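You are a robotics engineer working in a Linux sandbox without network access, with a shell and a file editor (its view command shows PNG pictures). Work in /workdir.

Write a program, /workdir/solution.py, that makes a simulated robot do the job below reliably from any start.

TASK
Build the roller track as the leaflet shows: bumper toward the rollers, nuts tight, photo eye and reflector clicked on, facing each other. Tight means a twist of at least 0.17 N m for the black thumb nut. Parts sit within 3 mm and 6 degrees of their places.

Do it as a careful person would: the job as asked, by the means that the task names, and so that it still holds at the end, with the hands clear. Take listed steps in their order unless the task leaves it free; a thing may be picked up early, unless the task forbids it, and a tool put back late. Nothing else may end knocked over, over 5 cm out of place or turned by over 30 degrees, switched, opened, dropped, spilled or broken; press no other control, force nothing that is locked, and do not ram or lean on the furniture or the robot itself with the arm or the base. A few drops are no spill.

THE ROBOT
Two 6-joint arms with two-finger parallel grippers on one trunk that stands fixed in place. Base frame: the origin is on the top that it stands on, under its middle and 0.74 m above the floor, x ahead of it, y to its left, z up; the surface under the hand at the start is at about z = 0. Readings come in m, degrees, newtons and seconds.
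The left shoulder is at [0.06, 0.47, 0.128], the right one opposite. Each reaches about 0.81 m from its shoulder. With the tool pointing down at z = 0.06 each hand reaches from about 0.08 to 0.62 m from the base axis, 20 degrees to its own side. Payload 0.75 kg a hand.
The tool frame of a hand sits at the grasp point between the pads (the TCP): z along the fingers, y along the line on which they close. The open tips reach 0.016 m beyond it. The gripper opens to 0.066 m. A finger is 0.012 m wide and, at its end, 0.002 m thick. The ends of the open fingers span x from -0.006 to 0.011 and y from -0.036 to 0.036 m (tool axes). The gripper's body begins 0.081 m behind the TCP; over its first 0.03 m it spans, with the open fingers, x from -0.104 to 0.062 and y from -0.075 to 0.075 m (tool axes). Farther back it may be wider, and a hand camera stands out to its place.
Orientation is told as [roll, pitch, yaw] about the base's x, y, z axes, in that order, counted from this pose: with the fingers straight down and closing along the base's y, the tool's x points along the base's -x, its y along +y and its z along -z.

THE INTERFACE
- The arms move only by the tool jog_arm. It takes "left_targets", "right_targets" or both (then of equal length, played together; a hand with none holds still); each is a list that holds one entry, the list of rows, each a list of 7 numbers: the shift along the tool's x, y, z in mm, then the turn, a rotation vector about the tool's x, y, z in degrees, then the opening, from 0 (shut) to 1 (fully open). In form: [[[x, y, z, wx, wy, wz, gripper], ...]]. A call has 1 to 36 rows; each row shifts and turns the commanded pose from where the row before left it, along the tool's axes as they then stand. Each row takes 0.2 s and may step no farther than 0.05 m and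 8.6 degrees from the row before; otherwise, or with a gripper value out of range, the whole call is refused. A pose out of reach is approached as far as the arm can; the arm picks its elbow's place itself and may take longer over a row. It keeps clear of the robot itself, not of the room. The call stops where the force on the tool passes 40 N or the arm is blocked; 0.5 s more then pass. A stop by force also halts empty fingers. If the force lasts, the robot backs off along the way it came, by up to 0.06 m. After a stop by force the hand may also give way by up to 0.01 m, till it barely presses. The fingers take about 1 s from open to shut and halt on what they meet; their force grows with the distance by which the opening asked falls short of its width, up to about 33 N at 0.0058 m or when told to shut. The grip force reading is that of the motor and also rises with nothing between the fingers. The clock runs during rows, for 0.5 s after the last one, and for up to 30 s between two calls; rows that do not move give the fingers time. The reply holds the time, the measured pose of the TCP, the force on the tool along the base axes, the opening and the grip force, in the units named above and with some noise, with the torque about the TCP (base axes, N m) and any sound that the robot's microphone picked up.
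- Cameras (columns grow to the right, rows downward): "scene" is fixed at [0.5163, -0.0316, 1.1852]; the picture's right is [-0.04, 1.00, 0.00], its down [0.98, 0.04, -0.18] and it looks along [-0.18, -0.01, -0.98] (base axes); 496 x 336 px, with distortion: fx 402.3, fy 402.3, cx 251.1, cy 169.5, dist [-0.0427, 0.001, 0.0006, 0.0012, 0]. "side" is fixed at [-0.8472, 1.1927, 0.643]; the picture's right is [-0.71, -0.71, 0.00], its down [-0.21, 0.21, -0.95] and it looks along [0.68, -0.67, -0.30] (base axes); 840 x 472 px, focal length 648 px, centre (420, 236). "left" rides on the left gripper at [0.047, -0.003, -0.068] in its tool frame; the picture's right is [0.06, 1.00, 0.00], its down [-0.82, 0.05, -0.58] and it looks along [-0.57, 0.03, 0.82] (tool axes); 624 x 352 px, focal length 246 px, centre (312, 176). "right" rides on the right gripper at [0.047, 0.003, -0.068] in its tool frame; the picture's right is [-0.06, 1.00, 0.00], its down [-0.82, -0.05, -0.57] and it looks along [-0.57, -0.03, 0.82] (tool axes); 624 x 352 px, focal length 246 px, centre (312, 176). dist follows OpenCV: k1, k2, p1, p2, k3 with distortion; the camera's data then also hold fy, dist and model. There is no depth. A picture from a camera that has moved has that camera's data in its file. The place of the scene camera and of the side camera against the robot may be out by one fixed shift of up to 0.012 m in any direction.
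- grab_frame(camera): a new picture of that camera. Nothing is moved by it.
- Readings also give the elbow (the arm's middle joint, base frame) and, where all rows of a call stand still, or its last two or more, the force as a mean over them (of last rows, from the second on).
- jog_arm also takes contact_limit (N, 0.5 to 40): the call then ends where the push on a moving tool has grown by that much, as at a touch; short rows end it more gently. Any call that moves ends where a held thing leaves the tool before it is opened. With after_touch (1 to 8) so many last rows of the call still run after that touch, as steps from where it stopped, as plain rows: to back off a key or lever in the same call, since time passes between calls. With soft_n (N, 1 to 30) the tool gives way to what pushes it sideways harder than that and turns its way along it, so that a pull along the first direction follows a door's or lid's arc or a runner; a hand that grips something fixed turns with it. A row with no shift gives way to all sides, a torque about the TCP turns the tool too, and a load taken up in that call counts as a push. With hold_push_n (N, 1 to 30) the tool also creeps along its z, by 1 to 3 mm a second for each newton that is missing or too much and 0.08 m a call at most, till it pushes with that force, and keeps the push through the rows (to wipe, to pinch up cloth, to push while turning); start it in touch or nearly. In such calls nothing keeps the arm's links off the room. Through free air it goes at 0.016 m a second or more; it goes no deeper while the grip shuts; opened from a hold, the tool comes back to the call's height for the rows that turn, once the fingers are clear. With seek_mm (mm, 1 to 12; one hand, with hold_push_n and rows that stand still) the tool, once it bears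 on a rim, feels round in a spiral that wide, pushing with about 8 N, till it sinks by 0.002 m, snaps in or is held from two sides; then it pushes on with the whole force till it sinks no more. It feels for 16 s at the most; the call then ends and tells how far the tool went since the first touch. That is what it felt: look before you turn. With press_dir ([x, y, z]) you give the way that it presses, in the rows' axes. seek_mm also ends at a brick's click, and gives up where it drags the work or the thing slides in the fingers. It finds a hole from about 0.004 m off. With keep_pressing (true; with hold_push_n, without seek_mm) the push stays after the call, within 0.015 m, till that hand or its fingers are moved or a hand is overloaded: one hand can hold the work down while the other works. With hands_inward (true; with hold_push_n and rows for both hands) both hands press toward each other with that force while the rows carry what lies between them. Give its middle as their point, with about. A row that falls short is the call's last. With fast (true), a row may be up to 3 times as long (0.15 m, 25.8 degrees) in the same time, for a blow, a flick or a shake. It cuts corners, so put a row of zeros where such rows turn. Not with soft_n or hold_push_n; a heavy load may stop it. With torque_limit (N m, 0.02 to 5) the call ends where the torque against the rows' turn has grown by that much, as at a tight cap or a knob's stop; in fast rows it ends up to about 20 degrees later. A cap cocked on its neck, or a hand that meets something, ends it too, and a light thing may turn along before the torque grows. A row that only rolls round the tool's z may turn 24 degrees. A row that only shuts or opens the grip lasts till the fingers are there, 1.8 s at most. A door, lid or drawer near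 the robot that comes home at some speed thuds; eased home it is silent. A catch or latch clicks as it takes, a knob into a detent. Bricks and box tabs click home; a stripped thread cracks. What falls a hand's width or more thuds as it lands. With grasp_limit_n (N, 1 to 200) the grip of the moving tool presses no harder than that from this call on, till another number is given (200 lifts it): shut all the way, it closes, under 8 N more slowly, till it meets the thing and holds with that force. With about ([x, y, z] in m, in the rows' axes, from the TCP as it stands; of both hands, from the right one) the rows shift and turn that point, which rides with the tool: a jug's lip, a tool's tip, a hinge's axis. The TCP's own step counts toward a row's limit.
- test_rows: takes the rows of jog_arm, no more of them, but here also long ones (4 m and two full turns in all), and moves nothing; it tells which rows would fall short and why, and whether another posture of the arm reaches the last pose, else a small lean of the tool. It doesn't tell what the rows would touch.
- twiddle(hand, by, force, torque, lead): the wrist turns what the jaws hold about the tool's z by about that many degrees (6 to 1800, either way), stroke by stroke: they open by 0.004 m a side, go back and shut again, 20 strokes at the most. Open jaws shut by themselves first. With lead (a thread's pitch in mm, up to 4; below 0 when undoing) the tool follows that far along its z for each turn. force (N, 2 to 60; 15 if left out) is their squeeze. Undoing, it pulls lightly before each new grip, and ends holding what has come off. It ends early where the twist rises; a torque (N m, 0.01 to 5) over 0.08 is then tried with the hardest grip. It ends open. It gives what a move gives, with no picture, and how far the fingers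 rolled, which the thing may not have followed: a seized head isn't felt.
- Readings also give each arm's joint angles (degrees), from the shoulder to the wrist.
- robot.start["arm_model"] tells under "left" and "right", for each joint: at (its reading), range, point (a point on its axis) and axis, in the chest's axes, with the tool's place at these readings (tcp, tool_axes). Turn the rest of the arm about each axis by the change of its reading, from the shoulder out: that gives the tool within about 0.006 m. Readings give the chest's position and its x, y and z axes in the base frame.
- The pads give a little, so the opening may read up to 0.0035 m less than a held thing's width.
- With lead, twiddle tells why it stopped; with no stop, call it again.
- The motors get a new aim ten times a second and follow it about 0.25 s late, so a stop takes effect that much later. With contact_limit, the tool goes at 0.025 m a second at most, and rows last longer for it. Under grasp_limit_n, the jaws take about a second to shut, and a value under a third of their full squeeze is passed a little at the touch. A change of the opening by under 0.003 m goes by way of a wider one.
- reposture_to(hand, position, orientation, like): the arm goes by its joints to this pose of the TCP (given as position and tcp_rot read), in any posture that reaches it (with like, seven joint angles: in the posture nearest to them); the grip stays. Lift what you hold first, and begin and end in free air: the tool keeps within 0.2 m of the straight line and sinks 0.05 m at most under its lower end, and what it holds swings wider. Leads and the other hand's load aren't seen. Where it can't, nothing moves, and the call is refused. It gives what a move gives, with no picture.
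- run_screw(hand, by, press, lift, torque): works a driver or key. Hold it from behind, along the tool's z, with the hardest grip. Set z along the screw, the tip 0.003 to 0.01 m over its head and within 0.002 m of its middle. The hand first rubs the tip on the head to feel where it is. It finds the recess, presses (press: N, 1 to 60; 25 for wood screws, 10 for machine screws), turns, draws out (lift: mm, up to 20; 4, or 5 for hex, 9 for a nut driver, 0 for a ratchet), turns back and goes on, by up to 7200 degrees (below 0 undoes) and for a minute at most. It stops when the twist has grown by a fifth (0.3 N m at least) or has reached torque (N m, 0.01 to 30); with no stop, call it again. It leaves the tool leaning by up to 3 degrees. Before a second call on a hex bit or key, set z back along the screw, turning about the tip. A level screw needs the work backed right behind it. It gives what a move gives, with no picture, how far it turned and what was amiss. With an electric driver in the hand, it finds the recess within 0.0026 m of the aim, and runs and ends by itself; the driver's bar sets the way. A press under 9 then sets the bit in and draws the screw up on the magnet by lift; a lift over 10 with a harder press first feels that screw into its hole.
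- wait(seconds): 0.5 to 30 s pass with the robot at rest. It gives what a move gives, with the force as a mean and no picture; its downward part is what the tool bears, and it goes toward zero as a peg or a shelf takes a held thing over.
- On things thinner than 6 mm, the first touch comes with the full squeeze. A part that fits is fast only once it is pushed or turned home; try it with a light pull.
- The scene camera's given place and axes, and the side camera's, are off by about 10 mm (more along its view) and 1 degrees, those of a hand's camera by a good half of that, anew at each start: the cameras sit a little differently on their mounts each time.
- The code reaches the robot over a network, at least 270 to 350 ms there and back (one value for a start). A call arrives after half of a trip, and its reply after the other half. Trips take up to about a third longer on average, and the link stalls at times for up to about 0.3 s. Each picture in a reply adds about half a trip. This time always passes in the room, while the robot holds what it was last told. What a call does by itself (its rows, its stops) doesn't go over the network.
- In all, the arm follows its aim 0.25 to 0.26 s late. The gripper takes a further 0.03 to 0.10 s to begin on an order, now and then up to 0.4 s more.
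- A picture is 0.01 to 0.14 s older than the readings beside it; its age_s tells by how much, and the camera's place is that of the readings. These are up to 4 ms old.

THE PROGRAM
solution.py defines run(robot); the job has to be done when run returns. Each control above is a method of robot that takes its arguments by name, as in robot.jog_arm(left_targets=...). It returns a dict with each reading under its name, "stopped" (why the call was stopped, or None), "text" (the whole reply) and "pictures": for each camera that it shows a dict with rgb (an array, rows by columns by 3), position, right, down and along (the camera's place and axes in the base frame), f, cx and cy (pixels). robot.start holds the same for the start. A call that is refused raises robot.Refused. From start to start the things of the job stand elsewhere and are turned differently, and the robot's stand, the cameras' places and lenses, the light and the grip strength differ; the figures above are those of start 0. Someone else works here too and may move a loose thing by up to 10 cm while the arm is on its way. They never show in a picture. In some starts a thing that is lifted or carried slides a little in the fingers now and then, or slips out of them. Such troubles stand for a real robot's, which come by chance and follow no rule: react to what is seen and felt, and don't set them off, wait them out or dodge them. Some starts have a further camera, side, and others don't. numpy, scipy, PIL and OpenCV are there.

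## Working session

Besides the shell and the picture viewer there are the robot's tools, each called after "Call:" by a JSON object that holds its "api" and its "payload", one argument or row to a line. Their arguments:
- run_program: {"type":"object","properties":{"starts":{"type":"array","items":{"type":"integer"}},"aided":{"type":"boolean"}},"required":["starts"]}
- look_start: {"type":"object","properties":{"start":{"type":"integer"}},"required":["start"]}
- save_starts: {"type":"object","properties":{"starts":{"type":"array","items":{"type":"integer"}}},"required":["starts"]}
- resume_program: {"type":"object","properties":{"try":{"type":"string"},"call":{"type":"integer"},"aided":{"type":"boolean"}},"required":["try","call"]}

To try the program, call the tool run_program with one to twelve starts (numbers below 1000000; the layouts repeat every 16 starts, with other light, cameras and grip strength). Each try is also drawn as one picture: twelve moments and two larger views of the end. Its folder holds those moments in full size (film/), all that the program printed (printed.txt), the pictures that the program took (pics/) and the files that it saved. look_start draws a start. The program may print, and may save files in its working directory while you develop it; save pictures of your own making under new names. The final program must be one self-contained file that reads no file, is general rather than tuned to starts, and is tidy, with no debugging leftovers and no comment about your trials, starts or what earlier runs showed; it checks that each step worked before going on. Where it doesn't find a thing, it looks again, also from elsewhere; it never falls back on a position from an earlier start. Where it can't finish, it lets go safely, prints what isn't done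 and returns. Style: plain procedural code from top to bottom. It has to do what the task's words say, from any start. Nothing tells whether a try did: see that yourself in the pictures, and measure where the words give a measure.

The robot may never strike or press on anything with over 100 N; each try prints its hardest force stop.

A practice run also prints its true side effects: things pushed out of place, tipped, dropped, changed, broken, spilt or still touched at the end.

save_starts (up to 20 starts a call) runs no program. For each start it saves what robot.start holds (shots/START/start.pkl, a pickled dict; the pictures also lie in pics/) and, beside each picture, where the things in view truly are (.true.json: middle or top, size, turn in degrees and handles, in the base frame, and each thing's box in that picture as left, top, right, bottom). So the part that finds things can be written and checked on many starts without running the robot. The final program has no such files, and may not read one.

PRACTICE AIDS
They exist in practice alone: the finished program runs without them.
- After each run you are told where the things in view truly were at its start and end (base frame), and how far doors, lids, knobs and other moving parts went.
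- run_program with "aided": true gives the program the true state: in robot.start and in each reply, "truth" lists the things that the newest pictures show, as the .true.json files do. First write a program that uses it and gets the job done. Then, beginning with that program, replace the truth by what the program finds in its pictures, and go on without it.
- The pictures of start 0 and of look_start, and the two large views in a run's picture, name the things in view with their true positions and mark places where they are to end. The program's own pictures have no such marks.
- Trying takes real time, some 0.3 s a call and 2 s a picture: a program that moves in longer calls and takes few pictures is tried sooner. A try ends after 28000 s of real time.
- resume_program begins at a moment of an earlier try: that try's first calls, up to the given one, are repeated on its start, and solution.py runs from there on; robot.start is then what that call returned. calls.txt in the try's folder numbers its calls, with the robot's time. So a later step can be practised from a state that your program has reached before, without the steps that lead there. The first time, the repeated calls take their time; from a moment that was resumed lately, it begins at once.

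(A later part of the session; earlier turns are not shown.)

```bash
cd /workdir && cat src/e_plan.py src/f_move.py
```

```text
# ---------------------------------------------------------------- the parts, and how to hold them

def grips(points, closings, approach, turns, depth, width, fee=0.0, end=0):
    """Tool poses in a part's frame, each with the width held and a cost. The fingertips reach depth beyond the point.

    It costs more if one of the part's ends, at x = +-end, is out of the camera's view.
    """
    out = []
    for point in points:
        for closing in closings:
            for turn in turns:
                along = carry(spin(closing, turn), approach(closing))
                T = frame(np.cross(closing, along), along, point) @ pose((-3.2, 0, depth - 16))
                blind = carry(inv(T), np.outer((-end, end), X))[:, 0].max() > 40
                out.append((T, width, fee + 0.6 * (min(abs(turn), 90) / 45) ** 2 + (point[0] / 60) ** 2 + 1.5 * (end > 0 and blind)))
    return out


def kind(shape, count, handles, twins, rims, span, faint, margin):
    """Twins are the turns that leave a part as it was. It has to clear rims, at x = +-span, at these heights above its place.

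    A picture shows the part if more than the share faint of its outline is found. An unlikely pose has to do better by the margin.
    """
    points = cloud(shape)
    poses, widths, fees = (np.array(column) for column in zip(*handles))
    return dict(shape=shape, count=count, cloud=points, middle=(points.min(0) + points.max(0)) / 2, size=np.ptp(points, axis=0), twins=np.array(twins),
                grips=poses, widths=widths, fees=fees, rims=rims, keys=np.outer((-span, span), X), small=span == 0, faint=faint, margin=margin)


def bar_grips(height, depth, thickness):
    stations, leans = (0, -35, 35, -70, 70), np.arange(-45, 46, 7.5)
    return (grips([(x, 0, height) for x in stations], (Y, -Y), lambda closing: -Z, leans, depth, 14)
            + grips([(x, 0, thickness - height) for x in stations], (Y, -Y), lambda closing: Z, leans, depth, 14)
            + grips([(x, 0, thickness / 2) for x in stations], (Z, -Z), lambda closing: Y, leans, 2.5, thickness)
            + grips([(x, 0, thickness / 2) for x in stations], (Z, -Z), lambda closing: -Y, leans, 2.5, thickness))


def head_grips(across, along):
    leans = range(-180, 180, 10)
    return (grips([(0, 0, 21)], (Y, -Y), lambda closing: -Z, leans, 4, across)
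            + grips([(0, 0, 21)], (X, -X), lambda closing: -Z, leans, 4, along, 0.5))


ROUND = range(0, 360, 15)
HALF_TURN = [np.eye(4), spin(Z, 180)]
ROLLER_GRIPS = grips([(x, 0, 0) for x in (0, -20, 20, -28, 28)], [carry(spin(X, a), Y) for a in ROUND],
                     lambda closing: np.cross(X, closing), range(-45, 46, 15), 4.5, 20, end=55)
STOP_GRIPS = (grips([(x, 3, 41) for x in (0, -18, 18, -32, 32)], (Y, -Y), lambda closing: -Z, np.arange(-45, 46, 7.5), 6, 12)
              + grips([(x, 0, 26) for x in (0, -25, 25, -50, 50)], (Z, -Z), lambda closing: -Y, range(-30, 31, 15), 1.5, 52)
              + grips([(x, 0, 26) for x in (0, -25, 25, -50, 50)], (Z, -Z), lambda closing: Y, range(-30, 31, 15), 1.5, 52))
ROLLER_TWINS = [flip @ spin(X, a) for flip in HALF_TURN for a in ROUND]
KINDS = {
    'strip': kind(STRIP, 2, bar_grips(11, 6, 20), HALF_TURN, [48], 105, 0.45, 0.04),
    'steel roller': kind(ROLLER, 6, ROLLER_GRIPS, ROLLER_TWINS, [17, 11], 65, 0.3, 0.06),
    'orange roller': kind(ROLLER, 2, ROLLER_GRIPS, ROLLER_TWINS, [17, 11], 65, 0.3, 0.06),
    'end stop': kind(STOP, 1, STOP_GRIPS, [np.eye(4)], [33], 68, 0.33, 0.12),
    'rail': kind(RAIL, 2, bar_grips(8, 4.5, 12), HALF_TURN, [28], 105, 0.36, 0.04),
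    'nut': kind(NUT, 4, grips([(0, 0, 8.5)], [carry(spin(Z, a), Y) for a in ROUND], lambda closing: -Z, range(-180, 180, 10), 4.5, 23.2),
                [spin(Z, a) for a in ROUND], [16], 0, 0.3, 0.12),
    'photo eye': kind(EYE, 1, head_grips(25.4, 24), [np.eye(4)], [9], 0, 0.33, 0.08),
    'reflector': kind(REFLECTOR, 1, head_grips(29.2, 17), [np.eye(4)], [9], 0, 0.3, 0.08)}
CLICKING = ('photo eye', 'reflector')
BED_CLOUD = cloud(BED)


def where(thing):
    """The pose of a thing, which is kept in the frame of what bears it: a hand, the bed or the table."""
    base = tool(thing['on']) if thing['on'] in HANDS else world['bed'] if thing['on'] == 'bed' else np.eye(4)
    return base @ thing['pose']


def hand_over(thing, bearer):
    T = where(thing)
    thing.update(on=bearer, pose=np.eye(4))
    thing['pose'] = inv(where(thing)) @ T


def solids_of(thing):
    return moved(dict(KINDS[thing['kind']]['shape'], edges=[], tubes=[]), where(thing))['solids']


def middle(thing):
    return carry(where(thing), KINDS[thing['kind']]['middle'])


def fixtures():
    """Points on what stands tall: the leaflet, the wall behind it, the camera's pole and the feet of the arms."""
    rod = moved(cylinder(0, 0, 24, 0, 450), pose(90 * Z, -15 * Y))
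    feet = [cylinder(x, y, radius, 0, top) for x, y, _ in SHOULDER.values() for radius, top in ((105, 15), (65, 130))]
    wall = moved(join(LEAFLET, block((172, 173), (-750, 750), (0, 480)), block((20, 170), (-150, 150), (0, 20))), world['leaflet'])
    return np.vstack([cloud(join(rod, cylinder(0, 0, 50, 0, 50), cylinder(0, 0, 38, 50, 105), *feet), 8), cloud(wall, 12)])


def obstacles(but=None):
    things = [carry(where(t), KINDS[t['kind']]['cloud']) for t in world['things'] if t is not but and t['on'] not in HANDS]
    return np.vstack([world['fixtures'], carry(world['bed'], BED_CLOUD), *world['pegs'], *things])


@functools.cache
def gripper(width, opening):
    """The solids of a hand whose fingers move between the width and the opening."""
    swept = zip(fingers(width)['solids'], fingers(opening)['solids'])
    return join(BODY, *(solid(np.vstack([a[0], b[0]])) for a, b in swept))['solids']


def clearance(T, solids, points, floor=0.0):
    """How far the solids, at T, stay from the points and from the floor, up to 20 mm."""
    least, local = 20.0, carry(inv(T), points)
    for corners, planes in solids:
        near = local[(local[:, 2] > corners[:, 2].min() - 20) & (local[:, 2] < corners[:, 2].max() + 20)]
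        near = near[((near > corners.min(0) - 20) & (near < corners.max(0) + 20)).all(1)]
        least = min(least, 2 * (carry(T, corners)[:, 2].min() - floor), (near @ planes[:, :3].T + planes[:, 3]).max(1).min(initial=20))
    return least


def crowding(T, width, points, floor):
    """The cost of standing at T with the fingers around something this wide, and the best opening for it."""
    points = points[norm(points - carry(T, -70 * Z)) < 210]
    best = (-np.inf, width)
    for gap in (8, 5, 3.5, 2):
        if gap > best[0]:
            best = max(best, (min(gap, clearance(T, gripper(width, width + 2 * gap), points, floor)), width + 2 * gap))
    return (np.inf if best[0] < -3 else (max(0, 6 - best[0]) / 3) ** 2), best[1]


def effort(hand, T, rise):
    """The cost of working at T and this far above it, for one pose or many. It counts a steep view as best."""
    slant = np.degrees(np.arccos(-T[..., 2, :3] @ MOUNT[hand][:3, 2]))
    lean = np.degrees(np.arccos(np.clip(-T[..., 2, 2], -1, 1)))
    cost = np.maximum(strain(hand, T), strain(hand, shifted(T, rise * Z))) * 2 + (np.maximum(0, slant - 50) / 15) ** 2
    return np.where(lean > 56, np.inf, cost + 0.3 * (lean / 45) ** 2)


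def plan_place(hand, thing, grip, width, goal, points, bound=np.inf):
    """The best of the twin poses at a goal for a thing in this grip: its cost, the thing's pose and the opening."""
    twins = goal @ KINDS[thing['kind']]['twins']
    costs, best = effort(hand, twins @ grip, KINDS[thing['kind']]['rims'][0] + 10), (bound, None, None)
    for k in np.argsort(costs)[:12]:
        if costs[k] < best[0]:
            cost, opening = crowding(twins[k] @ grip, width, points, 0)
            best = min(best, (costs[k] + cost, twins[k], opening), key=lambda way: way[0])
    return best


def likeness(poses, T):
    """How like a grip that failed each of these is."""
    near = np.exp(-(norm(poses[:, :3, 3] - T[:3, 3]) / 30) ** 2)
    return near * (poses[:, :3, 1] @ T[:3, 1]) ** 8 * (1 + (poses[:, :3, 0] @ T[:3, 0]).clip(0, 1) ** 8)


def takings(thing, hand):
    """The cost of each grip on a thing as it lies, without regard to what is around it. A held thing has only the one."""
    its = KINDS[thing['kind']]
    if thing['on'] in HANDS:
        return np.where((np.arange(len(its['fees'])) == thing['k']) & (hand == thing['on']), 0, np.inf)
    poses = where(thing) @ its['grips']
    return its['fees'] + effort(hand, poses, 45) + sum(3 * likeness(poses, T) for T in world['bad_grips'])


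def puttings(thing, hand, goal):
    its = KINDS[thing['kind']]
    return effort(hand, (goal @ its['twins'])[:, None] @ its['grips'], its['rims'][0] + 10).min(0)


def hold(thing, hand, k, points):
    """One grip on a thing, with what it costs to get the fingers there."""
    its, T = KINDS[thing['kind']], where(thing)
    cost, opening = crowding(T @ its['grips'][k], its['widths'][k], points, carry(T, its['cloud'])[:, 2].min())
    cost += max(0, 8 - clearance(T @ its['grips'][k] @ pose(-35 * Z), BODY['solids'], world['fixtures'])) / 2
    return dict(cost=cost, thing=thing, hand=hand, k=k, grip=its['grips'][k], width=its['widths'][k], opening=opening)


def plan_move(thing, goal, bound=25.0):
    """The best hand and grip for taking a thing straight to a goal, or None."""
    points, ways, best = obstacles(thing), [], None
    for hand in HANDS:
        taking = takings(thing, hand)
        ways += [(cost, taking[k], hand, k) for k, cost in enumerate(taking + puttings(thing, hand, goal))]
    for least, taking, hand, k in sorted(ways)[:150]:
        if least < bound - 0.05:
            way = hold(thing, hand, k, points)
            if least + way['cost'] < bound:
                putting, end, _ = plan_place(hand, thing, way['grip'], way['width'], goal, points, bound - taking - way['cost'])
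                if end is not None:
                    bound = taking + way['cost'] + putting
                    best = dict(way, cost=bound)
    return best


@functools.cache
def gripper_cloud(width):
    return cloud(dict(solids=gripper(width, width + 20)), 7)


def plan_meeting(its, left, right):
    """The cost, and a part's pose in the air, for holding it in these two grips at once."""
    a, b = its['grips'][[left, right]]
    room = clearance(inv(a) @ b, gripper(its['widths'][right], its['widths'][right] + 20), gripper_cloud(its['widths'][left]), -np.inf)
    between = frame(carry(a, -100 * Z) - carry(b, -100 * Z), -a[:3, 2] - b[:3, 2], (a[:3, 3] + b[:3, 3]) / 2)
    spots = np.array([pose((290, 0, 170), yaw * Z) for yaw in (90, 60, 120, 30, 150)]) @ inv(between)
    costs = 2 * strain('left', spots @ a) + 2 * strain('right', spots @ b) + 0.1 * np.arange(5)
    return (np.inf if room < 10 else costs.min() + (20 - room) / 5), spots[costs.argmin()]


def plan_handover(thing, goal, bound=25.0):
    """The best way to a goal with a change of hands in the air, or None."""
    its, points, best = KINDS[thing['kind']], obstacles(thing), None
    tips, bodies = its['grips'][:, :3, 3], (its['grips'] @ [0, 0, -100, 1])[:, :3]
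    apart = (norm(tips[:, None] - tips) > 30) & (norm(bodies[:, None] - bodies) > 135) & (its['grips'][:, :3, 2] @ its['grips'][:, :3, 2].T > -0.5)
    for giver, taker in (HANDS, HANDS[::-1]):
        taking, putting = takings(thing, giver), its['fees'] + puttings(thing, taker, goal)
        first = functools.cache(lambda k: hold(thing, giver, k, points))
        last = functools.cache(lambda k: plan_place(taker, thing, its['grips'][k], its['widths'][k], goal, points)[0] + its['fees'][k])
        least = np.where(apart, taking[:, None] + putting, np.inf)
        for a, b in zip(*np.unravel_index(np.argsort(least, None)[:2000], least.shape)):
            if least[a, b] < bound and taking[a] + first(a)['cost'] + last(b) < bound:
                cost, spot = plan_meeting(its, *((a, b) if giver == 'left' else (b, a)))
                cost += taking[a] + first(a)['cost'] + last(b)
                if cost < bound:
                    bound, best = cost, dict(first(a), cost=cost, meeting=spot, then=dict(hold(thing, taker, b, points), opening=its['widths'][b] + 20))
    return best


def free_spots(thing, rests):
    """Poses on the bare table, with room around them, in which a thing rests in one of these ways."""
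    its, points = KINDS[thing['kind']], obstacles(thing)
    room = 2 * cv2.distanceTransform((world['bare'] & ~covered(points[points[:, 2] < 150])).astype(np.uint8), cv2.DIST_L2, 3)
    grid = np.dstack([*np.mgrid[100:500:30, -420:421:30], np.zeros((14, 29))]).reshape(-1, 3)
    grid = grid[np.argsort(np.maximum(*(norm(grid - SHOULDER[hand]) for hand in HANDS)))]
    spots = []
    for rest in (spin(Z, a) @ face for a in range(0, 360, 30) for face in rests):
        T = rest @ pose(-its['middle'])
        T = shifted(T, -carry(T, its['cloud'])[:, 2].min() * Z)
        rooms = room[cells(grid[:, None] + carry(T, its['cloud'][::7]))].min(1)
        spots += [shifted(T, point) for point in grid[rooms > 25][:12]]
    return spots


def plan_relay(thing, goal, bound=25.0):
    """The best way to a goal for a thing that is put down on the way and taken anew, or None."""
    its, ranked, best = KINDS[thing['kind']], [], None
    taking = np.array([takings(thing, hand) for hand in HANDS])
    putting = np.array([its['fees'] + puttings(thing, hand, goal) for hand in HANDS])
    for spot in free_spots(thing, FACES + [spin(Y, -90)] * its['small']):
        there = np.array([effort(hand, spot @ its['grips'], 45) for hand in HANDS])
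        fee = 1 + 3 * (spot[2, 2] < 0.9)
        ranked.append((fee + (taking + there).min() + (there + putting).min(), fee, spot))
    for least, fee, spot in sorted(ranked, key=lambda way: way[0])[:25]:
        first = least < bound - 0.3 and plan_move(thing, spot, bound - fee)
        last = first and plan_move(dict(thing, on='table', pose=spot), goal, bound - fee - first['cost'])
        if last:
            bound = fee + first['cost'] + last['cost']
            best = dict(first, cost=bound, spot=spot)
    return best


def plan(things, goal):
    """The best way of getting one of the things to a goal: straight, from hand to hand, or by way of the table. Else None."""
    best = dict(cost=25.0)
    for planner, fee in ((plan_move, 0), (plan_handover, 2), (plan_relay, 3)):
        for thing in things:
            if best['cost'] > 2 * fee and not (planner is plan_handover and KINDS[thing['kind']]['small']):
                way = planner(thing, goal, best['cost'] - fee)
                best = dict(way, cost=way['cost'] + fee) if way else best
    return best if 'thing' in best else None


def places():
    """What the leaflet puts where, step by step, in the bed's frame."""
    return [[('strip', pose((0, y, 18.1))) for y in (-65, 65)],
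            [('orange roller' if k > 5 else 'steel roller', pose((35 * (k - 3.5), 0, 30.1), 90 * Z)) for k in range(8)],
            [('end stop', pose((161.9, 0, 9.4), 90 * Z))],
            [('rail', pose((0, y, 38.1))) for y in (-65, 65)],
            [('nut', pose((x, y, 50.1))) for x in (-105, 105) for y in (-65, 65)],
            [('photo eye', pose((42, -97, 36.7), 90 * Z)), ('reflector', pose((42, 97, 36.7), -90 * Z))]]


# ---------------------------------------------------------------- getting about and looking

def route(hand, a, b, bow):
    """Poses from a to b. The tool turns as the joints would turn it, and its way is bowed aside by the given vector."""
    first, last = joints_for(hand, a), joints_for(hand, b)
    nearest = min(250, *(norm((T[:3, 3] - SHOULDER[hand])[:2]) for T in (a, b)))
    path = []
    for share in np.linspace(0, 1, int(max(norm(b[:3, 3] - a[:3, 3]) / 33, np.abs(last - first).max() / 6.3)) + 2)[1:-1]:
        T = links(hand, first + share * (last - first))[-1]
        T[:3, 3] = a[:3, 3] + share * (b[:3, 3] - a[:3, 3]) + np.sin(np.pi * share) ** 0.7 * np.array(bow)
        out = (T[:3, 3] - SHOULDER[hand]) * [1, 1, 0]
        path.append(within_reach(hand, shifted(T, unit(out) * max(0, nearest - norm(out)))))
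    return [a] + path + [b]


def travel(hand, goal, grip=None, height=130):
    """Goes up, across and down to a pose, around whatever stands tall."""
    a, b = (within_reach(hand, shifted(T, max(0, height - T[2, 3]) * Z)) for T in (tool(hand), goal))
    solids, load = gripper(0, 66), held(hand)
    if load:
        points = KINDS[load['kind']]['cloud']
        solids = solids + moved(block(*zip(points.min(0), points.max(0))), load['pose'])['solids']
    best = (-np.inf, None)
    for bow in ((0, 0, 0), (0, 0, 50), (-50, 0, 30), (50, 0, 30), (-110, 0, 70), (110, 0, 70), (-50, 0, 170)):
        path = route(hand, a, b, bow)
        rooms = [clearance(T, solids, world['fixtures'], 70) for T in path]
        best = max(best, (min(rooms) - norm(bow) / 100, path), key=lambda way: way[0])
        if min(rooms) >= min(rooms[0], rooms[-1]) - 2:
            break
    return follow(hand, best[1] + [goal], grip)


def park(hand):
    """Takes a hand out of the way of the other one and of the scene camera."""
    T = pose((250, SHOULDER[hand][1], 270), 180 * Y)
    if norm(tool(hand)[:3, 3] - T[:3, 3]) > 30:
        travel(hand, T)


def other(hand):
    return HANDS[hand == 'left']


def part_of_frame(thing):
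    return thing['on'] == 'bed' and thing['kind'] in ('strip', 'rail')


def built():
    """The bed with the strips and rails that it already bears."""
    return join(BED, *(moved(KINDS[t['kind']]['shape'], t['pose']) for t in world['things'] if part_of_frame(t)))


def blocking(pic, things, bed=True):
    """The solids that may hide something in a picture."""
    shapes = [(KINDS[t['kind']]['shape'], where(t)) for t in things] + [(BED, world['bed'])] * bed
    if 'hand' in pic:
        hand = other(pic['hand'])
        shapes.append((join(BODY, fingers(arms[hand]['opening'])), tool(hand)))
    return [item for shape, T in shapes for item in moved(dict(shape, edges=[], tubes=[]), T)['solids']]


def match(thing, pic, T, spread, finder=hunt):
    """Matches a thing to a picture, near the pose T."""
    if thing['kind'] == 'steel roller' and thing['on'] not in HANDS:
        T, spread = on_shine(pic, T, spread)
    return finder(pic, KINDS[thing['kind']]['shape'], T, spread, blocking(pic, [t for t in world['things'] if t is not thing]))


def adopt(thing, fit):
    """Keeps a matched pose, if enough of the thing shows there."""
    seen = fit['match'] > KINDS[thing['kind']]['faint']
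    if seen:
        thing['pose'] = thing['pose'] @ inv(where(thing)) @ fit['pose']
    return seen


def observe(thing, pic, mm, degrees):
    return adopt(thing, match(thing, pic, where(thing), loose(where(thing), KINDS[thing['kind']]['middle'], np.array(mm), np.array(degrees))))


def at_rest(name, T):
    """The pose, set level on the table or the tray if a part lies nearly so, else None."""
    its = KINDS[name]
    twin = max(T @ its['twins'], key=lambda twin: np.abs(twin[2, :3]).max())
    up = np.where(np.abs(twin[2, :3]) * its['size'] > 3.5, twin[2, :3], 0)
    T = turned(T, np.degrees(np.cross(twin[:3, :3] @ unit(up), Z)), carry(T, its['middle']))
    low = carry(T, its['cloud'])[:, 2].min()
    floor = min((0, TRAY), key=lambda floor: abs(low - floor))
    return shifted(T, (floor - low) * Z) if np.count_nonzero(up) == 1 and abs(low - floor) < 4.5 else None


def observe_lying(thing, pic, mm=4):
    """Matches a loose thing. A long one may have been pushed along itself, and most likely it rests level."""
    its, T = KINDS[thing['kind']], where(thing)
    spin_doubt, tilt_doubt = 4 if its['small'] else 2, 30 / its['size'].max()
    best = match(thing, pic, T, loose(T, its['middle'], mm, spin_doubt))
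    if not its['small'] and mm > 3:
        fits = [match(thing, pic, T @ pose(side * x * X), np.diag([7, mm, 2, 1, 1, 1]), track) for x in np.arange(17.5, 0.4 * its['size'][0], 17.5) for side in (-1, 1)]
        pushed = max(fits, key=lambda fit: fit['match'] * (fit['count'] > 0.7 * best['count']))
        if pushed['match'] > best['match'] + its['margin'] / 2:
            best, T = pushed, pushed['pose']
    rests = [rest for rest in (at_rest(thing['kind'], T), at_rest(thing['kind'], best['pose'])) if rest is not None]
    fits = [match(thing, pic, T, loose(T, its['middle'], np.array([mm, mm, 0.8]), np.array([tilt_doubt, tilt_doubt, spin_doubt]))) for T in rests]
    return adopt(thing, max(fits + [best], key=lambda fit: fit['match'] - its['margin'] * (fit is best)))


def observe_held(thing, pic):
    """Matches a thing in the fingers, near where they took it. The other hand's view, or a clearly better match, moves that anchor."""
    own, anchor = pic['hand'] == thing['on'], thing['anchor']
    spreads = ((0.7, 0.3, 0.7), (0.6, 0.7, 0.4)) if own else ((2, 0.6, 2), (0.8, 2, 0.6)), ((6, 0.6, 5), (1.5, 7, 1))
    near, far = (match(thing, pic, tool(thing['on']) @ anchor, loose(anchor, carry(inv(anchor), 10 * Z), np.array(mm), np.array(degrees))) for mm, degrees in spreads)
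    slid = far['match'] > near['match'] + KINDS[thing['kind']]['margin']
    seen = adopt(thing, far if slid else near)
    if seen and (slid or not own):
        thing['anchor'] = thing['pose']
    return seen
```

```bash
cd /workdir && cat src/d_arm.py src/c_see.py
```

```text
# ---------------------------------------------------------------- the arms and what is known of them

HANDS = ('left', 'right')
SHOULDER = dict(left=np.array([60, 470, 128.0]), right=np.array([60, -470, 128.0]))
MOUNT = dict(left=frame([0.0597, 0.9982, 0], [-0.5735, 0.0342, 0.8185], [47.1, -2.86, -69.3]),
             right=frame([-0.0597, 0.9982, 0], [-0.5735, -0.0342, 0.8185], [46.8, 2.8, -67.9]))
AXES = (Z, Y, Y, Z, Y, Z)
CORNERS = np.array([(0, 0, 0), (64, 0, -85), *((x, y * side, z) for x, y, z in ((0, 79, -95), (-135, 28, -115), (-135, 28, -160)) for side in (-1, 1))])
SLACK = np.array([0.17, 0.64, 0.46, 0.12, 0.2, 0.15])   # friction lets each joint rest about this many degrees from its aim
SHAKE = np.array([0.1, 0.17, 0.2, 0.14, 0.19, 0.17])    # and each move ends about this far off
LOCAL = np.array([0.4, 0.4, 0.4, 0.12, 0.12, 0.12])     # what offsets of the joints leave unexplained
ERRORS = dict(left=slice(0, 15), right=slice(15, 30))   # of each arm: six joint offsets, a shift of its base, a local error
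arms = {}
world = {}


class Setback(Exception):
    """A step did not go as planned and has to be taken up again."""


def joints(hand, T):
    """Waist, shoulder, elbow and the three wrist joints, for one pose or many."""
    wrist = T[..., :3, 3] - 199.8 * T[..., :3, 2] - SHOULDER[hand]
    waist = np.arctan2(wrist[..., 1], wrist[..., 0])
    bend = np.arccos(np.clip((norm(wrist) ** 2 - 306 ** 2 - 300 ** 2) / (2 * 306 * 300), -1, 1))
    lift = np.arctan2(norm(wrist[..., :2]), wrist[..., 2]) - np.arctan2(300 * np.sin(bend), 306 + 300 * np.cos(bend))
    across = np.stack([-np.sin(waist), np.cos(waist), 0 * waist], -1)
    forearm = np.stack([np.sin(lift + bend) * np.cos(waist), np.sin(lift + bend) * np.sin(waist), np.cos(lift + bend)], -1)
    R = np.stack([np.cross(across, forearm), across, forearm], -2) @ T[..., :3, :3]
    return np.degrees(np.stack([waist, lift, bend, np.arctan2(R[..., 1, 2], R[..., 0, 2]), np.arccos(np.clip(R[..., 2, 2], -1, 1)),
                                np.arctan2(R[..., 2, 1], -R[..., 2, 0])], -1))


def links(hand, angles):
    """The pose behind each joint's link. The last is the tool's."""
    poses = [pose(SHOULDER[hand])]
    for axis, turn, length in zip(AXES, angles, (0, 306, 300, 0, 0, 199.8)):
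        poses.append(poses[-1] @ pose(turn=axis * turn) @ pose(length * Z))
    return poses


def jacobian(hand, angles):
    """The step, in the base frame, that a degree of each joint gives the tool."""
    return np.transpose([adjoint(T) @ np.r_[0, 0, 0, axis] for T, axis in zip(links(hand, angles), AXES)])


def true_pose(hand, read):
    error = world['errors'][ERRORS[hand]]
    return shifted(links(hand, joints(hand, read) + error[:6])[-1], error[6:9]) @ step(error[9:])


def joints_for(hand, T):
    """The joint readings at which the tool truly is at T."""
    error = world['errors'][ERRORS[hand]]
    return joints(hand, shifted(T @ inv(step(error[9:])), -error[6:9])) - error[:6]


def tool(hand):
    return true_pose(hand, arms[hand]['read'])


def strain(hand, T):
    """Zero for an easy pose, growing toward the limits of the joints, and endless beyond them or close to the arm's own foot."""
    angles = joints_for(hand, T)
    left = np.minimum(angles - [-160, -85, 20, -100, 15, -168], [160, 78, 158, 100, 122, 168] - angles)
    corners = CORNERS @ np.swapaxes(T[..., :3, :3], -1, -2) + T[..., None, :3, 3] - SHOULDER[hand]
    cramped = ((norm(corners[..., :2]) < 100) & (corners[..., 2] < 120)).any(-1)
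    return np.where(cramped | (left.min(-1) < 0), np.inf, (np.maximum(0, 1 - left / [10, 10, 30, 40, 12, 30]) ** 2).sum(-1))


def note(reply):
    for hand in HANDS:
        if hand + '_position' in reply:
            read = pose(np.array(reply[hand + '_position']) * 1000)
            read[:3, :3] = Rotation.from_euler('xyz', reply[hand + '_tcp_rot'], degrees=True).as_matrix() * [-1, 1, -1]
            arms[hand].update(read=read, opening=reply[hand + '_opening'] * 1000, force=np.array(reply[hand + '_ft_force']))
    world['heard'] += ''.join(reply['text'].split('heard:')[1:])
    return reply


def held(hand):
    return next((thing for thing in world['things'] if thing['on'] == hand), None)


def lose(thing, why):
    world['lost'] = middle(thing)
    if thing['on'] in HANDS or over_bed(middle(thing)):
        world['strays'].add(thing['kind'])
    world['things'] = [t for t in world['things'] if t is not thing]
    raise Setback(f"the {thing['kind']} {why}")


def play(hand, aims, grip=None, **options):
    """Sends the aims as rows. Gives the reply to the last call."""
    arm = arms[hand]
    arm['grip'] = arm['grip'] if grip is None else float(np.clip(grip / 66, 0, 1))
    for first in range(0, len(aims), 36):
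        part = aims[first:first + 36]
        rows = [unstep(inv(a) @ b).round(4).tolist() + [arm['grip']] for a, b in zip([arm['aim']] + part, part)]
        reply = note(world['robot'].jog_arm(**{hand + '_targets': [rows]}, **options))
        arm['aim'] = part[-1]
        if reply['stopped']:
            lose_aim(hand)
            break
    for thing in filter(None, map(held, HANDS)):
        if arms[thing['on']]['opening'] < thing['width'] - 5:
            lose(thing, 'slipped out of the fingers')
    if reply['stopped'] and 'torque_limit' not in options:
        raise Setback(reply['stopped'])
    return reply


def lose_aim(hand):
    """After a stop, the aim is only known to be near the tool."""
    arm = arms[hand]
    spread = jacobian(hand, joints(hand, arm['read'])) * (SLACK + 0.5)
    arm['aim'] = arm['read']
    arm['lag_doubt'][:6] = arm['lag_doubt'][:, :6] = 0
    arm['lag_doubt'][:6, :6] = spread @ spread.T


def sag_and_slack(hand, angles):
    """How far each joint sags from its aim, and how far friction holds it from there. The shoulder's grow with its load."""
    upper, fore = np.sin(np.radians(np.cumsum(angles[1:3])))
    load = max(0.77 * upper + 0.5 * fore, 0.1)
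    return np.array([0, 1.17 * load - 0.14, 0.45 * fore, 0, 0, 0]) + arms[hand]['sag'], (SLACK + np.eye(6)[1] * 0.66 * (load - 0.67)) * arms[hand]['slack']


def learn_lag(hand, miss, lead, swept):
    """Shares out what the joints missed by among the aim itself, their sag hereabouts, and their friction."""
    arm = arms[hand]
    kept = np.r_[np.ones(6), np.full(6, np.exp(-swept / 30 - 0.03)), np.ones(6)]
    doubt = arm['lag_doubt'] * np.outer(kept, kept) + np.diag((1 - kept ** 2) * np.tile(SHAKE, 3) ** 2)
    J = jacobian(hand, joints(hand, arm['read']))
    doubt[:6, :6] += (J * np.maximum(np.abs(miss) - 1, 0.01) ** 2) @ J.T
    H = np.c_[inv(J), np.eye(6), -np.diag(lead)]
    gain = doubt @ H.T @ inv(H @ doubt @ H.T + np.diag(SHAKE ** 2))
    change = gain @ miss
    arm.update(aim=links(hand, joints(hand, arm['aim']) + inv(J) @ change[:6])[-1], sag=arm['sag'] * kept[6] + change[6:12],
               slack=(arm['slack'] + change[12:]).clip(0.6, 1.5), lag_doubt=doubt - gain @ H @ doubt)


def spaced(poses, mm, degrees):
    """Poses along the straight legs between the given ones, in steps no longer than these."""
    out = []
    for a, b in zip(poses, poses[1:]):
        leg = unstep(inv(a) @ b)
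        count = int(max(norm(leg[:3]) / mm, norm(leg[3:]) / degrees)) + 1
        out += [a @ step(leg * (k + 1) / count) for k in range(count)]
    return out


def follow(hand, path, grip=None, mm=45.0, free=True, **options):
    """Moves the tool through true poses. Each joint's aim leads by what its friction takes, and makes up for its sag."""
    arm = arms[hand]
    first = at = joints(hand, arm['read'])
    lead, aims = np.zeros(6), [arm['aim']]
    for T in spaced([tool(hand)] + path, mm * 0.8, 6.5):
        wanted = joints_for(hand, T)
        sag, slack = sag_and_slack(hand, wanted)
        lead = (lead + (wanted - at) * slack / SHAKE).clip(-slack, slack)
        at = wanted
        aims.append(links(hand, wanted + lead - sag)[-1])
    reply = play(hand, spaced(aims, 49, 8.5), grip, **options)
    if 'out of reach' in reply['text'] and norm(tool(hand)[:3, 3] - path[-1][:3, 3]) > 10:
        raise Setback(f'the {hand} arm does not get there')
    if free:
        learn_lag(hand, joints(hand, arm['read']) - at, lead, np.abs(at - first).max())
    return reply


def hold_at(hand, T, mm, high, points):
    """Brings the tool to T, until these points of the tool are that near to their places, sideways and in height."""
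    for ease in (1, 1, 1, 1.25, 1.5, 1.75, 2, 2.5):
        off = np.reshape(carry(tool(hand), points) - carry(T, points), (-1, 3))
        if norm(off[:, :2]).max() < mm * ease and np.abs(off[:, 2]).max() < high * ease:
            return
        follow(hand, [T])
    raise Setback(f'the {hand} hand does not come to its place')


def within_reach(hand, T):
    """The pose, drawn toward the shoulder as far as is needed."""
    wrist = T[:3, 3] - 199.8 * T[:3, 2] - SHOULDER[hand]
    out = norm(wrist[:2])
    return shifted(T, np.r_[wrist[:2] / out * min(0, np.sqrt(max(590 ** 2 - wrist[2] ** 2, 0)) - out), 0])


def look(hand):
    """A picture from a hand's camera, with the best guess of where it was taken."""
    arm, local = arms[hand], slice(ERRORS[hand].stop - 6, ERRORS[hand].stop)
    pic = prepare(world['robot'].grab_frame(camera=hand)['pictures'][hand])
    arm['read'] = pic['read'] @ inv(MOUNT[hand])
    way = unstep(inv(arm['looked']) @ arm['read'])
    kept = np.ones(33)
    kept[local] = np.exp(-norm(way[:3]) / 150 - norm(way[3:]) / 40)
    world['errors'] = world['errors'] * kept
    world['doubt'] = world['doubt'] * np.outer(kept, kept)
    world['doubt'][local, local] += np.diag((1 - kept[local] ** 2) * LOCAL ** 2)
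    arm['looked'] = arm['read']
    pic.update(hand=hand, pose=tool(hand) @ arm['mount'], fingers=moved(fingers(arm['opening']), inv(arm['mount']))['solids'])
    return pic


def find_mount(hand, pic):
    """Where the camera truly sits, from the fingers in its picture."""
    pic = dict(pic, pose=MOUNT[hand], fingers=())
    fits = [track(pic, finger_edges(arms[hand]['opening']), pose(z * Z), np.diag([4, 3, 3, 0.4, 0.4, 0.4])) for z in range(-15, 16, 5)]
    best = max(fits, key=lambda fit: fit['match'])
    arms[hand]['mount'] = inv(best['pose']) @ MOUNT[hand]
    return best['match']


def sight_bed(pic):
    """Matches the bed to a hand's picture, and learns from it where the bed is and how the arm's readings err."""
    hand, bed = pic['hand'], world['bed']
    angles = joints(hand, arms[hand]['read']) + world['errors'][ERRORS[hand]][:6]
    H = np.zeros((6, 33))
    H[:, ERRORS[hand]] = -adjoint(inv(bed)) @ np.c_[jacobian(hand, angles), np.eye(6)[:, :3], adjoint(tool(hand))]
    H[[0, 1, 5], [30, 31, 32]] = 1
    spread = np.linalg.cholesky(H @ world['doubt'] @ H.T)
    fit = hunt(pic, built(), bed, 1.5 * spread, blocking(pic, [t for t in world['things'] if not part_of_frame(t)], False))
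    if fit['match'] > 0.3:
        world['doubt'] = np.linalg.inv(np.linalg.inv(world['doubt']) + H.T @ fit['told'] @ H)
        change = world['doubt'] @ H.T @ fit['told'] @ fit['seen']
        world['errors'] = world['errors'] + np.r_[change[:30], 0, 0, 0]
        world['bed'] = bed @ pose((change[30], change[31], 0), change[32] * Z)
        pic['pose'] = tool(hand) @ arms[hand]['mount']
    return fit


def begin(robot):
    arm_doubt = np.r_[1, 0.6, 0.6, 3, 2.2, 2.2, 6, 4, 1.5, LOCAL]
    world.update(robot=robot, bed=pose(-999 * Z), errors=np.zeros(33), doubt=np.diag(np.r_[arm_doubt, arm_doubt, 10, 10, 1.5] ** 2), heard='',
                 things=[], pegs=[], bare=False, surveys=0, lost=None, strays=set(), misses=[], bad_grips=[])
    for hand in HANDS:
        arms[hand] = dict(grip=1.0, mount=MOUNT[hand], sag=np.zeros(6), slack=np.ones(6), lag_doubt=np.diag(np.r_[np.zeros(6), SHAKE, np.full(6, 0.2)] ** 2))
    note(robot.start)
    for hand in HANDS:
        lose_aim(hand)
        arms[hand]['looked'] = arms[hand]['read']


# ---------------------------------------------------------------- matching shapes to pictures

def prepare(raw):
    """A picture without distortion, with its camera's pose as read and its edge strengths."""
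    rgb = np.ascontiguousarray(raw['rgb'])
    f, centre = raw['f'], np.array([raw['cx'], raw['cy']]) - 0.5
    if 'dist' in raw:
        given = np.array([[f, 0, centre[0]], [0, raw['fy'], centre[1]], [0, 0, 1]])
        rgb = cv2.undistort(rgb, given, np.array(raw['dist'], float), None, np.array([[f, 0, centre[0]], [0, f, centre[1]], [0, 0, 1]]))
    tone = cv2.GaussianBlur(np.sqrt(rgb.astype(np.float32) + 4), (0, 0), 0.6)
    du, dv = (cv2.Sobel(tone, cv2.CV_32F, a, 1 - a, ksize=3, scale=1 / 8) for a in (1, 0))
    grain = max(0.02, float(np.median(norm(du))))
    read = frame(np.array(raw['right'], float), np.array(raw['along'], float), np.array(raw['position']) * 1000)
    du, dv = du / grain, dv / grain
    return dict(rgb=rgb, f=f, centre=centre, read=read, pose=read, ridges=ridges(du, dv), du=(32 * du).astype(np.int16), dv=(32 * dv).astype(np.int16))


def project(pic, points):
    """Pixels of points given in the camera's frame."""
    return pic['centre'] + pic['f'] * points[..., :2] / np.maximum(points[..., 2:], 1)


def sample(image, pixels):
    count = pixels.size // 2
    padded = np.zeros((count // 100 + 1, 100, 2), np.float32)
    padded.reshape(-1, 2)[:count] = pixels.reshape(-1, 2)
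    values = cv2.remap(image, padded, None, cv2.INTER_LINEAR).reshape(-1, *image.shape[2:])
    return values[:count].reshape(pixels.shape[:-1] + image.shape[2:])


def hidden(eye, points, solids, margin=0.0):
    """Which points lie behind or in one of the solids, as seen from the eye."""
    rays = points - eye
    length = norm(rays)
    rays = rays / length[:, None]
    out = np.zeros(len(points), bool)
    middles, farthest = np.reshape([corners[:2] for corners, _ in solids], (-1, 2, 3)).transpose(1, 0, 2) - eye
    passing = (middles @ rays.T) ** 2 > (norm(middles) ** 2 - (norm(farthest - middles) + 3) ** 2)[:, None]
    for k in np.flatnonzero(passing.any(1)):
        planes, near = solids[k][1], np.flatnonzero(passing[k] & ~out)
        slope = planes[:, :3] @ rays[near].T + 1e-9
        cross = -(planes[:, :3] @ eye + planes[:, 3] - margin)[:, None] / slope
        enter = np.where(slope < 0, cross, 0).max(0)
        leave = np.where(slope > 0, cross, np.inf).min(0)
        out[near] = enter < np.minimum(leave, length[near])
    return out


def outline(pic, shape, T, others=(), gap=2.5):
    """Points and tangents, in the shape's frame, of the edges that the picture shows when the shape is at T."""
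    view = inv(pic['pose']) @ T
    eye = inv(view)[:3, 3]
    edges = np.vstack(shape['edges'])
    sight = unit(eye - edges[:, :3])
    facing = np.maximum((sight * edges[:, 6:9]).sum(1), (sight * edges[:, 9:]).sum(1))
    found = [edges[(facing > 0.03) & (np.abs((sight * edges[:, 3:6]).sum(1)) < 0.97), :6]]
    for a, b, radius in shape['tubes']:
        axis = unit(b - a)
        out = eye - a - axis * ((eye - a) @ axis)
        if norm(out) > 2 * radius:
            near = radius / norm(out)
            for side in (-1, 1):
                rim = radius * (near * unit(out) + side * np.sqrt(1 - near ** 2) * np.cross(axis, unit(out)))
                found.append(edge(a + rim, b + rim, Z, Z)['edges'][0][:, :6])
    found = np.vstack(found)
    seen = carry(view, found[:, :3])
    pixels = project(pic, seen)
    ahead = project(pic, seen + found[:, 3:] @ view[:3, :3].T) - pixels
    keep = (seen[:, 2] > 20) & (pixels > 3).all(1) & (pixels < np.array(pic['rgb'].shape[1::-1]) - 4).all(1)
    spacing = norm(ahead) * 2 / gap
    keep &= (np.arange(len(found)) * 0.618) % 1 < spacing
    found = found[keep]
    points = carry(T, found[:, :3])
    eye = pic['pose'][:3, 3]
    keep = ~hidden(eye, points, moved(dict(shape, edges=[], tubes=[]), T)['solids'] + list(others), -0.3)
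    keep &= ~hidden(np.zeros(3), carry(inv(pic['pose']), points), pic.get('fingers', ()), pic.get('margin', 0.6))
    return found[keep]


def linearise(pic, T, found):
    """Pixels and normals of edge points, and how the pixels move with a small step of the shape in its own frame."""
    view = inv(pic['pose']) @ T
    R = view[:3, :3]
    seen = carry(view, found[:, :3])
    pixels = project(pic, seen)
    lens = np.zeros((len(seen), 2, 3))
    lens[:, 0, 0] = lens[:, 1, 1] = 1
    lens[:, :, 2] = -seen[:, :2] / seen[:, 2:]
    lens = (lens * (pic['f'] / seen[:, 2])[:, None, None]) @ R
    tangent = unit(np.einsum('nij,nj->ni', lens, found[:, 3:]))
    moves = np.concatenate([lens, np.radians(np.cross(found[:, None, :3], lens))], 2)
    return pixels, tangent[:, ::-1] * [1, -1], moves


def ridges(du, dv):
    """The pixels that lie on edges: column, row, exact place as a complex number, and direction of the normal."""
    uu, uv, vv = (cv2.GaussianBlur(np.einsum('ijk,ijk->ij', a, b), (3, 3), 0) for a, b in ((du, du), (du, dv), (dv, dv)))
    strength = np.sqrt(np.einsum('ijk,ijk->ij', du, du) + np.einsum('ijk,ijk->ij', dv, dv))
    v, u = np.nonzero(strength > 4)
    turn, top = 0.5 * np.arctan2(2 * uv[v, u], uu[v, u] - vv[v, u]), strength[v, u]
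    before, after = (sample(strength, np.c_[u + k * np.cos(turn), v + k * np.sin(turn)]) for k in (-1, 1))
    exact = u + 1j * v + np.exp(1j * turn) * 0.5 * (before - after) / np.minimum(before - 2 * top + after, -1e-6)
    return [column[(top >= before) & (top > after)] for column in (u, v, exact.astype(np.complex64), turn)]


def edge_field(pic, low, high, directions):
    """For each of these twelfths of a half turn, and each pixel in a window: the nearest edge pixel that has such a normal."""
    u, v, exact, turn = pic['ridges']
    inside = (u >= low[0]) & (u < high[0]) & (v >= low[1]) & (v < high[1])
    u, v, exact, turn = u[inside] - low[0], v[inside] - low[1], exact[inside] - complex(*low), turn[inside]
    field = np.full((len(directions), high[1] - low[1], high[0] - low[0]), -1e3, np.complex64)
    for layer, k in zip(field, directions):
        mine = np.cos(2 * (turn - k * np.pi / 12)) > 0.83
        if mine.any():
            blank = np.ones(layer.shape, np.uint8)
            blank[v[mine], u[mine]] = 0
            layer[:] = exact[mine][cv2.distanceTransformWithLabels(blank, cv2.DIST_L2, 3, labelType=cv2.DIST_LABEL_PIXEL)[1] - 1]
    return field


def telling(normals, moves, spread):
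    """Weights that let the few points which alone fix some direction count as much as the many on long edges."""
    J = np.einsum('ni,nij->nj', normals, moves) @ spread
    share = np.ones(len(J))
    for _ in range(3):
        share = np.sqrt(share * ((J @ np.linalg.inv((J.T * share) @ J / len(J) + 0.3 * np.eye(J.shape[1]))) * J).sum(1) + 1e-9)
        share = np.minimum(share / share.mean(), 4)
    return share / share.mean()


def search(pic, pixels, normals, moves, spread, tries):
    """Likely steps of the shape, best first: many random steps within the spread are each drawn to the nearest edges."""
    share = telling(normals, moves, spread).cumsum()
    pick = np.searchsorted(share, (np.arange(150) + 0.5) / 150 * share[-1])
    pixels, normals, moves = pixels[pick], normals[pick] @ [1, 1j], moves[pick] @ spread
    low, high = np.clip([(pixels - 3 * norm(moves)).min(0) - 8, (pixels + 3 * norm(moves)).max(0) + 8], 0, pic['rgb'].shape[1::-1]).astype(int)
    directions, layer = np.unique((np.angle(normals) * 12 / np.pi).round() % 12, return_inverse=True)
    field = edge_field(pic, low, high, directions)
    height, width = field.shape[1:]
    layer = layer * height * width
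    moves = (moves[:, 0] + 1j * moves[:, 1]).astype(np.complex64)
    pixels, normals = ((pixels - low) @ [1, 1j]).astype(np.complex64), normals.astype(np.complex64).conj()
    J = (moves * normals[:, None]).real
    free = J.shape[1]
    pairs = (J[:, :, None] * J[:, None, :]).reshape(len(J), -1)
    wide = float(np.sqrt((J ** 2).sum(1).mean()))
    steps = np.random.default_rng(0).normal(size=(int(np.clip(40 * wide, 60, 900)), free)).astype(np.float32) * 1.2
    steps[0] = 0
    for soft in (5, 4, 3, 3, 2, 2, 1.5, 1.5, 1, 1, 1):
        soft = min(soft, max(1, 0.6 * wide))
        at = pixels + steps @ moves.T
        way = field.ravel()[layer + (at.imag + 0.5).astype(int).clip(0, height - 1) * width + (at.real + 0.5).astype(int).clip(0, width - 1)] - at
        near = 1 / (1 + (way.real ** 2 + way.imag ** 2) / (2 * soft * soft))
        merit = near.mean(1) - 0.003 * (steps ** 2).sum(1)
        order = np.argsort(-merit)[:max(60, int(0.75 * len(steps)))]
        steps, trust, way = steps[order], near[order] ** 2 / (soft * soft), (way[order] * normals).real
        told = (trust @ pairs).reshape(-1, free, free) + np.eye(free, dtype=np.float32)
        steps = steps + np.float32(1.3) * np.linalg.solve(told, ((trust * way) @ J - steps)[..., None])[..., 0]
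    chosen = steps[:1]
    for candidate in steps:
        if len(chosen) < tries and np.abs((chosen - candidate) @ J.T).max(1).min() > 1.5:
            chosen = np.vstack([chosen, candidate])
    return chosen @ spread.T


def nearest_edges(pic, pixels, normals, reach):
    """For each point, the way along its normal to the most likely edge, and how clear that edge is."""
    ways = np.arange(-reach - 1, reach + 1.1, 0.5)
    line = pixels[:, None] + normals[:, None] * ways[:, None]
    du, dv = sample(pic['du'], line) / 32, sample(pic['dv'], line) / 32
    nu, nv = normals[:, 0, None, None], normals[:, 1, None, None]
    across, along = norm(du * nu + dv * nv), norm(du * nv - dv * nu)
    clear = across ** 2 / (across ** 2 + 25) * (across ** 2 / (across ** 2 + along ** 2 + 1e-6)) ** 3
    peak = (across[:, 2:-2] >= across[:, 1:-3]) & (across[:, 2:-2] > across[:, 3:-1])
    best = (peak * clear[:, 2:-2] * np.exp(-(ways[2:-2] / reach) ** 2 * 1.5)).argmax(1) + 2
    rows = np.arange(len(best))
    before, top, after = (across[rows, best + k] for k in (-2, 0, 2))
    way = ways[best] + np.clip(0.5 * (before - after) / np.minimum(before - 2 * top + after, -1e-6), -0.5, 0.5)
    return way, clear[rows, best] * peak[rows, best - 2]


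def settle(pic, T, found, origin, spread):
    """Refines a pose on the nearest edges. Gives it with the share of its outline that shows, and what the picture tells."""
    weight = np.linalg.inv(spread @ spread.T + 1e-6 * np.eye(6))
    for reach in (2.5, 2, 1.5):
        pixels, normals, moves = linearise(pic, T, found)
        way, clear = nearest_edges(pic, pixels, normals, reach)
        J = np.einsum('ni,nij->nj', normals, moves)
        off, change = unstep(inv(origin) @ T), np.zeros(6)
        for _ in range(3):
            trust = clear / (1 + ((way - J @ change) / (0.4 * reach)) ** 2) ** 2 * min(1, 150 / len(J))
            told = (J.T * trust) @ J
            change = np.linalg.solve(told + weight, (J.T * trust) @ way - weight @ off)
        T = T @ step(change)
    off = off + change
    match = float(np.mean(telling(normals, moves, spread) * clear * np.exp(-((way - J @ change) / 0.9) ** 2)))
    seen = off + np.linalg.solve(told + 1e-6 * np.eye(6), (J.T * trust) @ (way - J @ change))
    return dict(pose=T, match=match, merit=match - 0.003 * off @ weight @ off, told=told, seen=seen, count=len(found))


def track(pic, shape, T, spread, others=(), tries=3, origin=None):
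    """Matches a shape to a picture, near the pose T. The columns of spread are the likely steps in the shape's frame."""
    best = dict(pose=T, match=0.0, merit=-1.0, told=np.zeros((6, 6)), seen=np.zeros(6), count=0)
    found = outline(pic, shape, T, others)
    if len(found) < 8:
        return best
    for start in search(pic, *linearise(pic, T, found), spread, tries):
        start = T @ step(start)
        shown = outline(pic, shape, start, others)
        if len(shown) >= 8:
            best = max(best, settle(pic, start, shown, *(origin or (T, spread))), key=lambda fit: fit['merit'])
    return best


def hunt(pic, shape, T, spread, others=()):
    """Like track, but starts from several poses where the spread covers many pixels."""
    found = outline(pic, shape, T, others)
    wide = np.sqrt(((linearise(pic, T, found)[2] @ spread) ** 2).sum((1, 2)).mean()) if len(found) else 0
    if wide < 12:
        return track(pic, shape, T, spread, others)
    starts = np.random.default_rng(1).normal(size=(min(int(wide / 3), 12), 6)) * 0.6
    starts[0] = 0
    fits = [track(pic, shape, T @ step(spread @ start), 0.6 * spread, others, 3, (T, spread)) for start in starts]
    best = max(fits, key=lambda fit: fit['merit'])
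    return max(best, track(pic, shape, best['pose'], spread * 5 / wide, others, 3, (T, spread)), key=lambda fit: fit['merit'])
```

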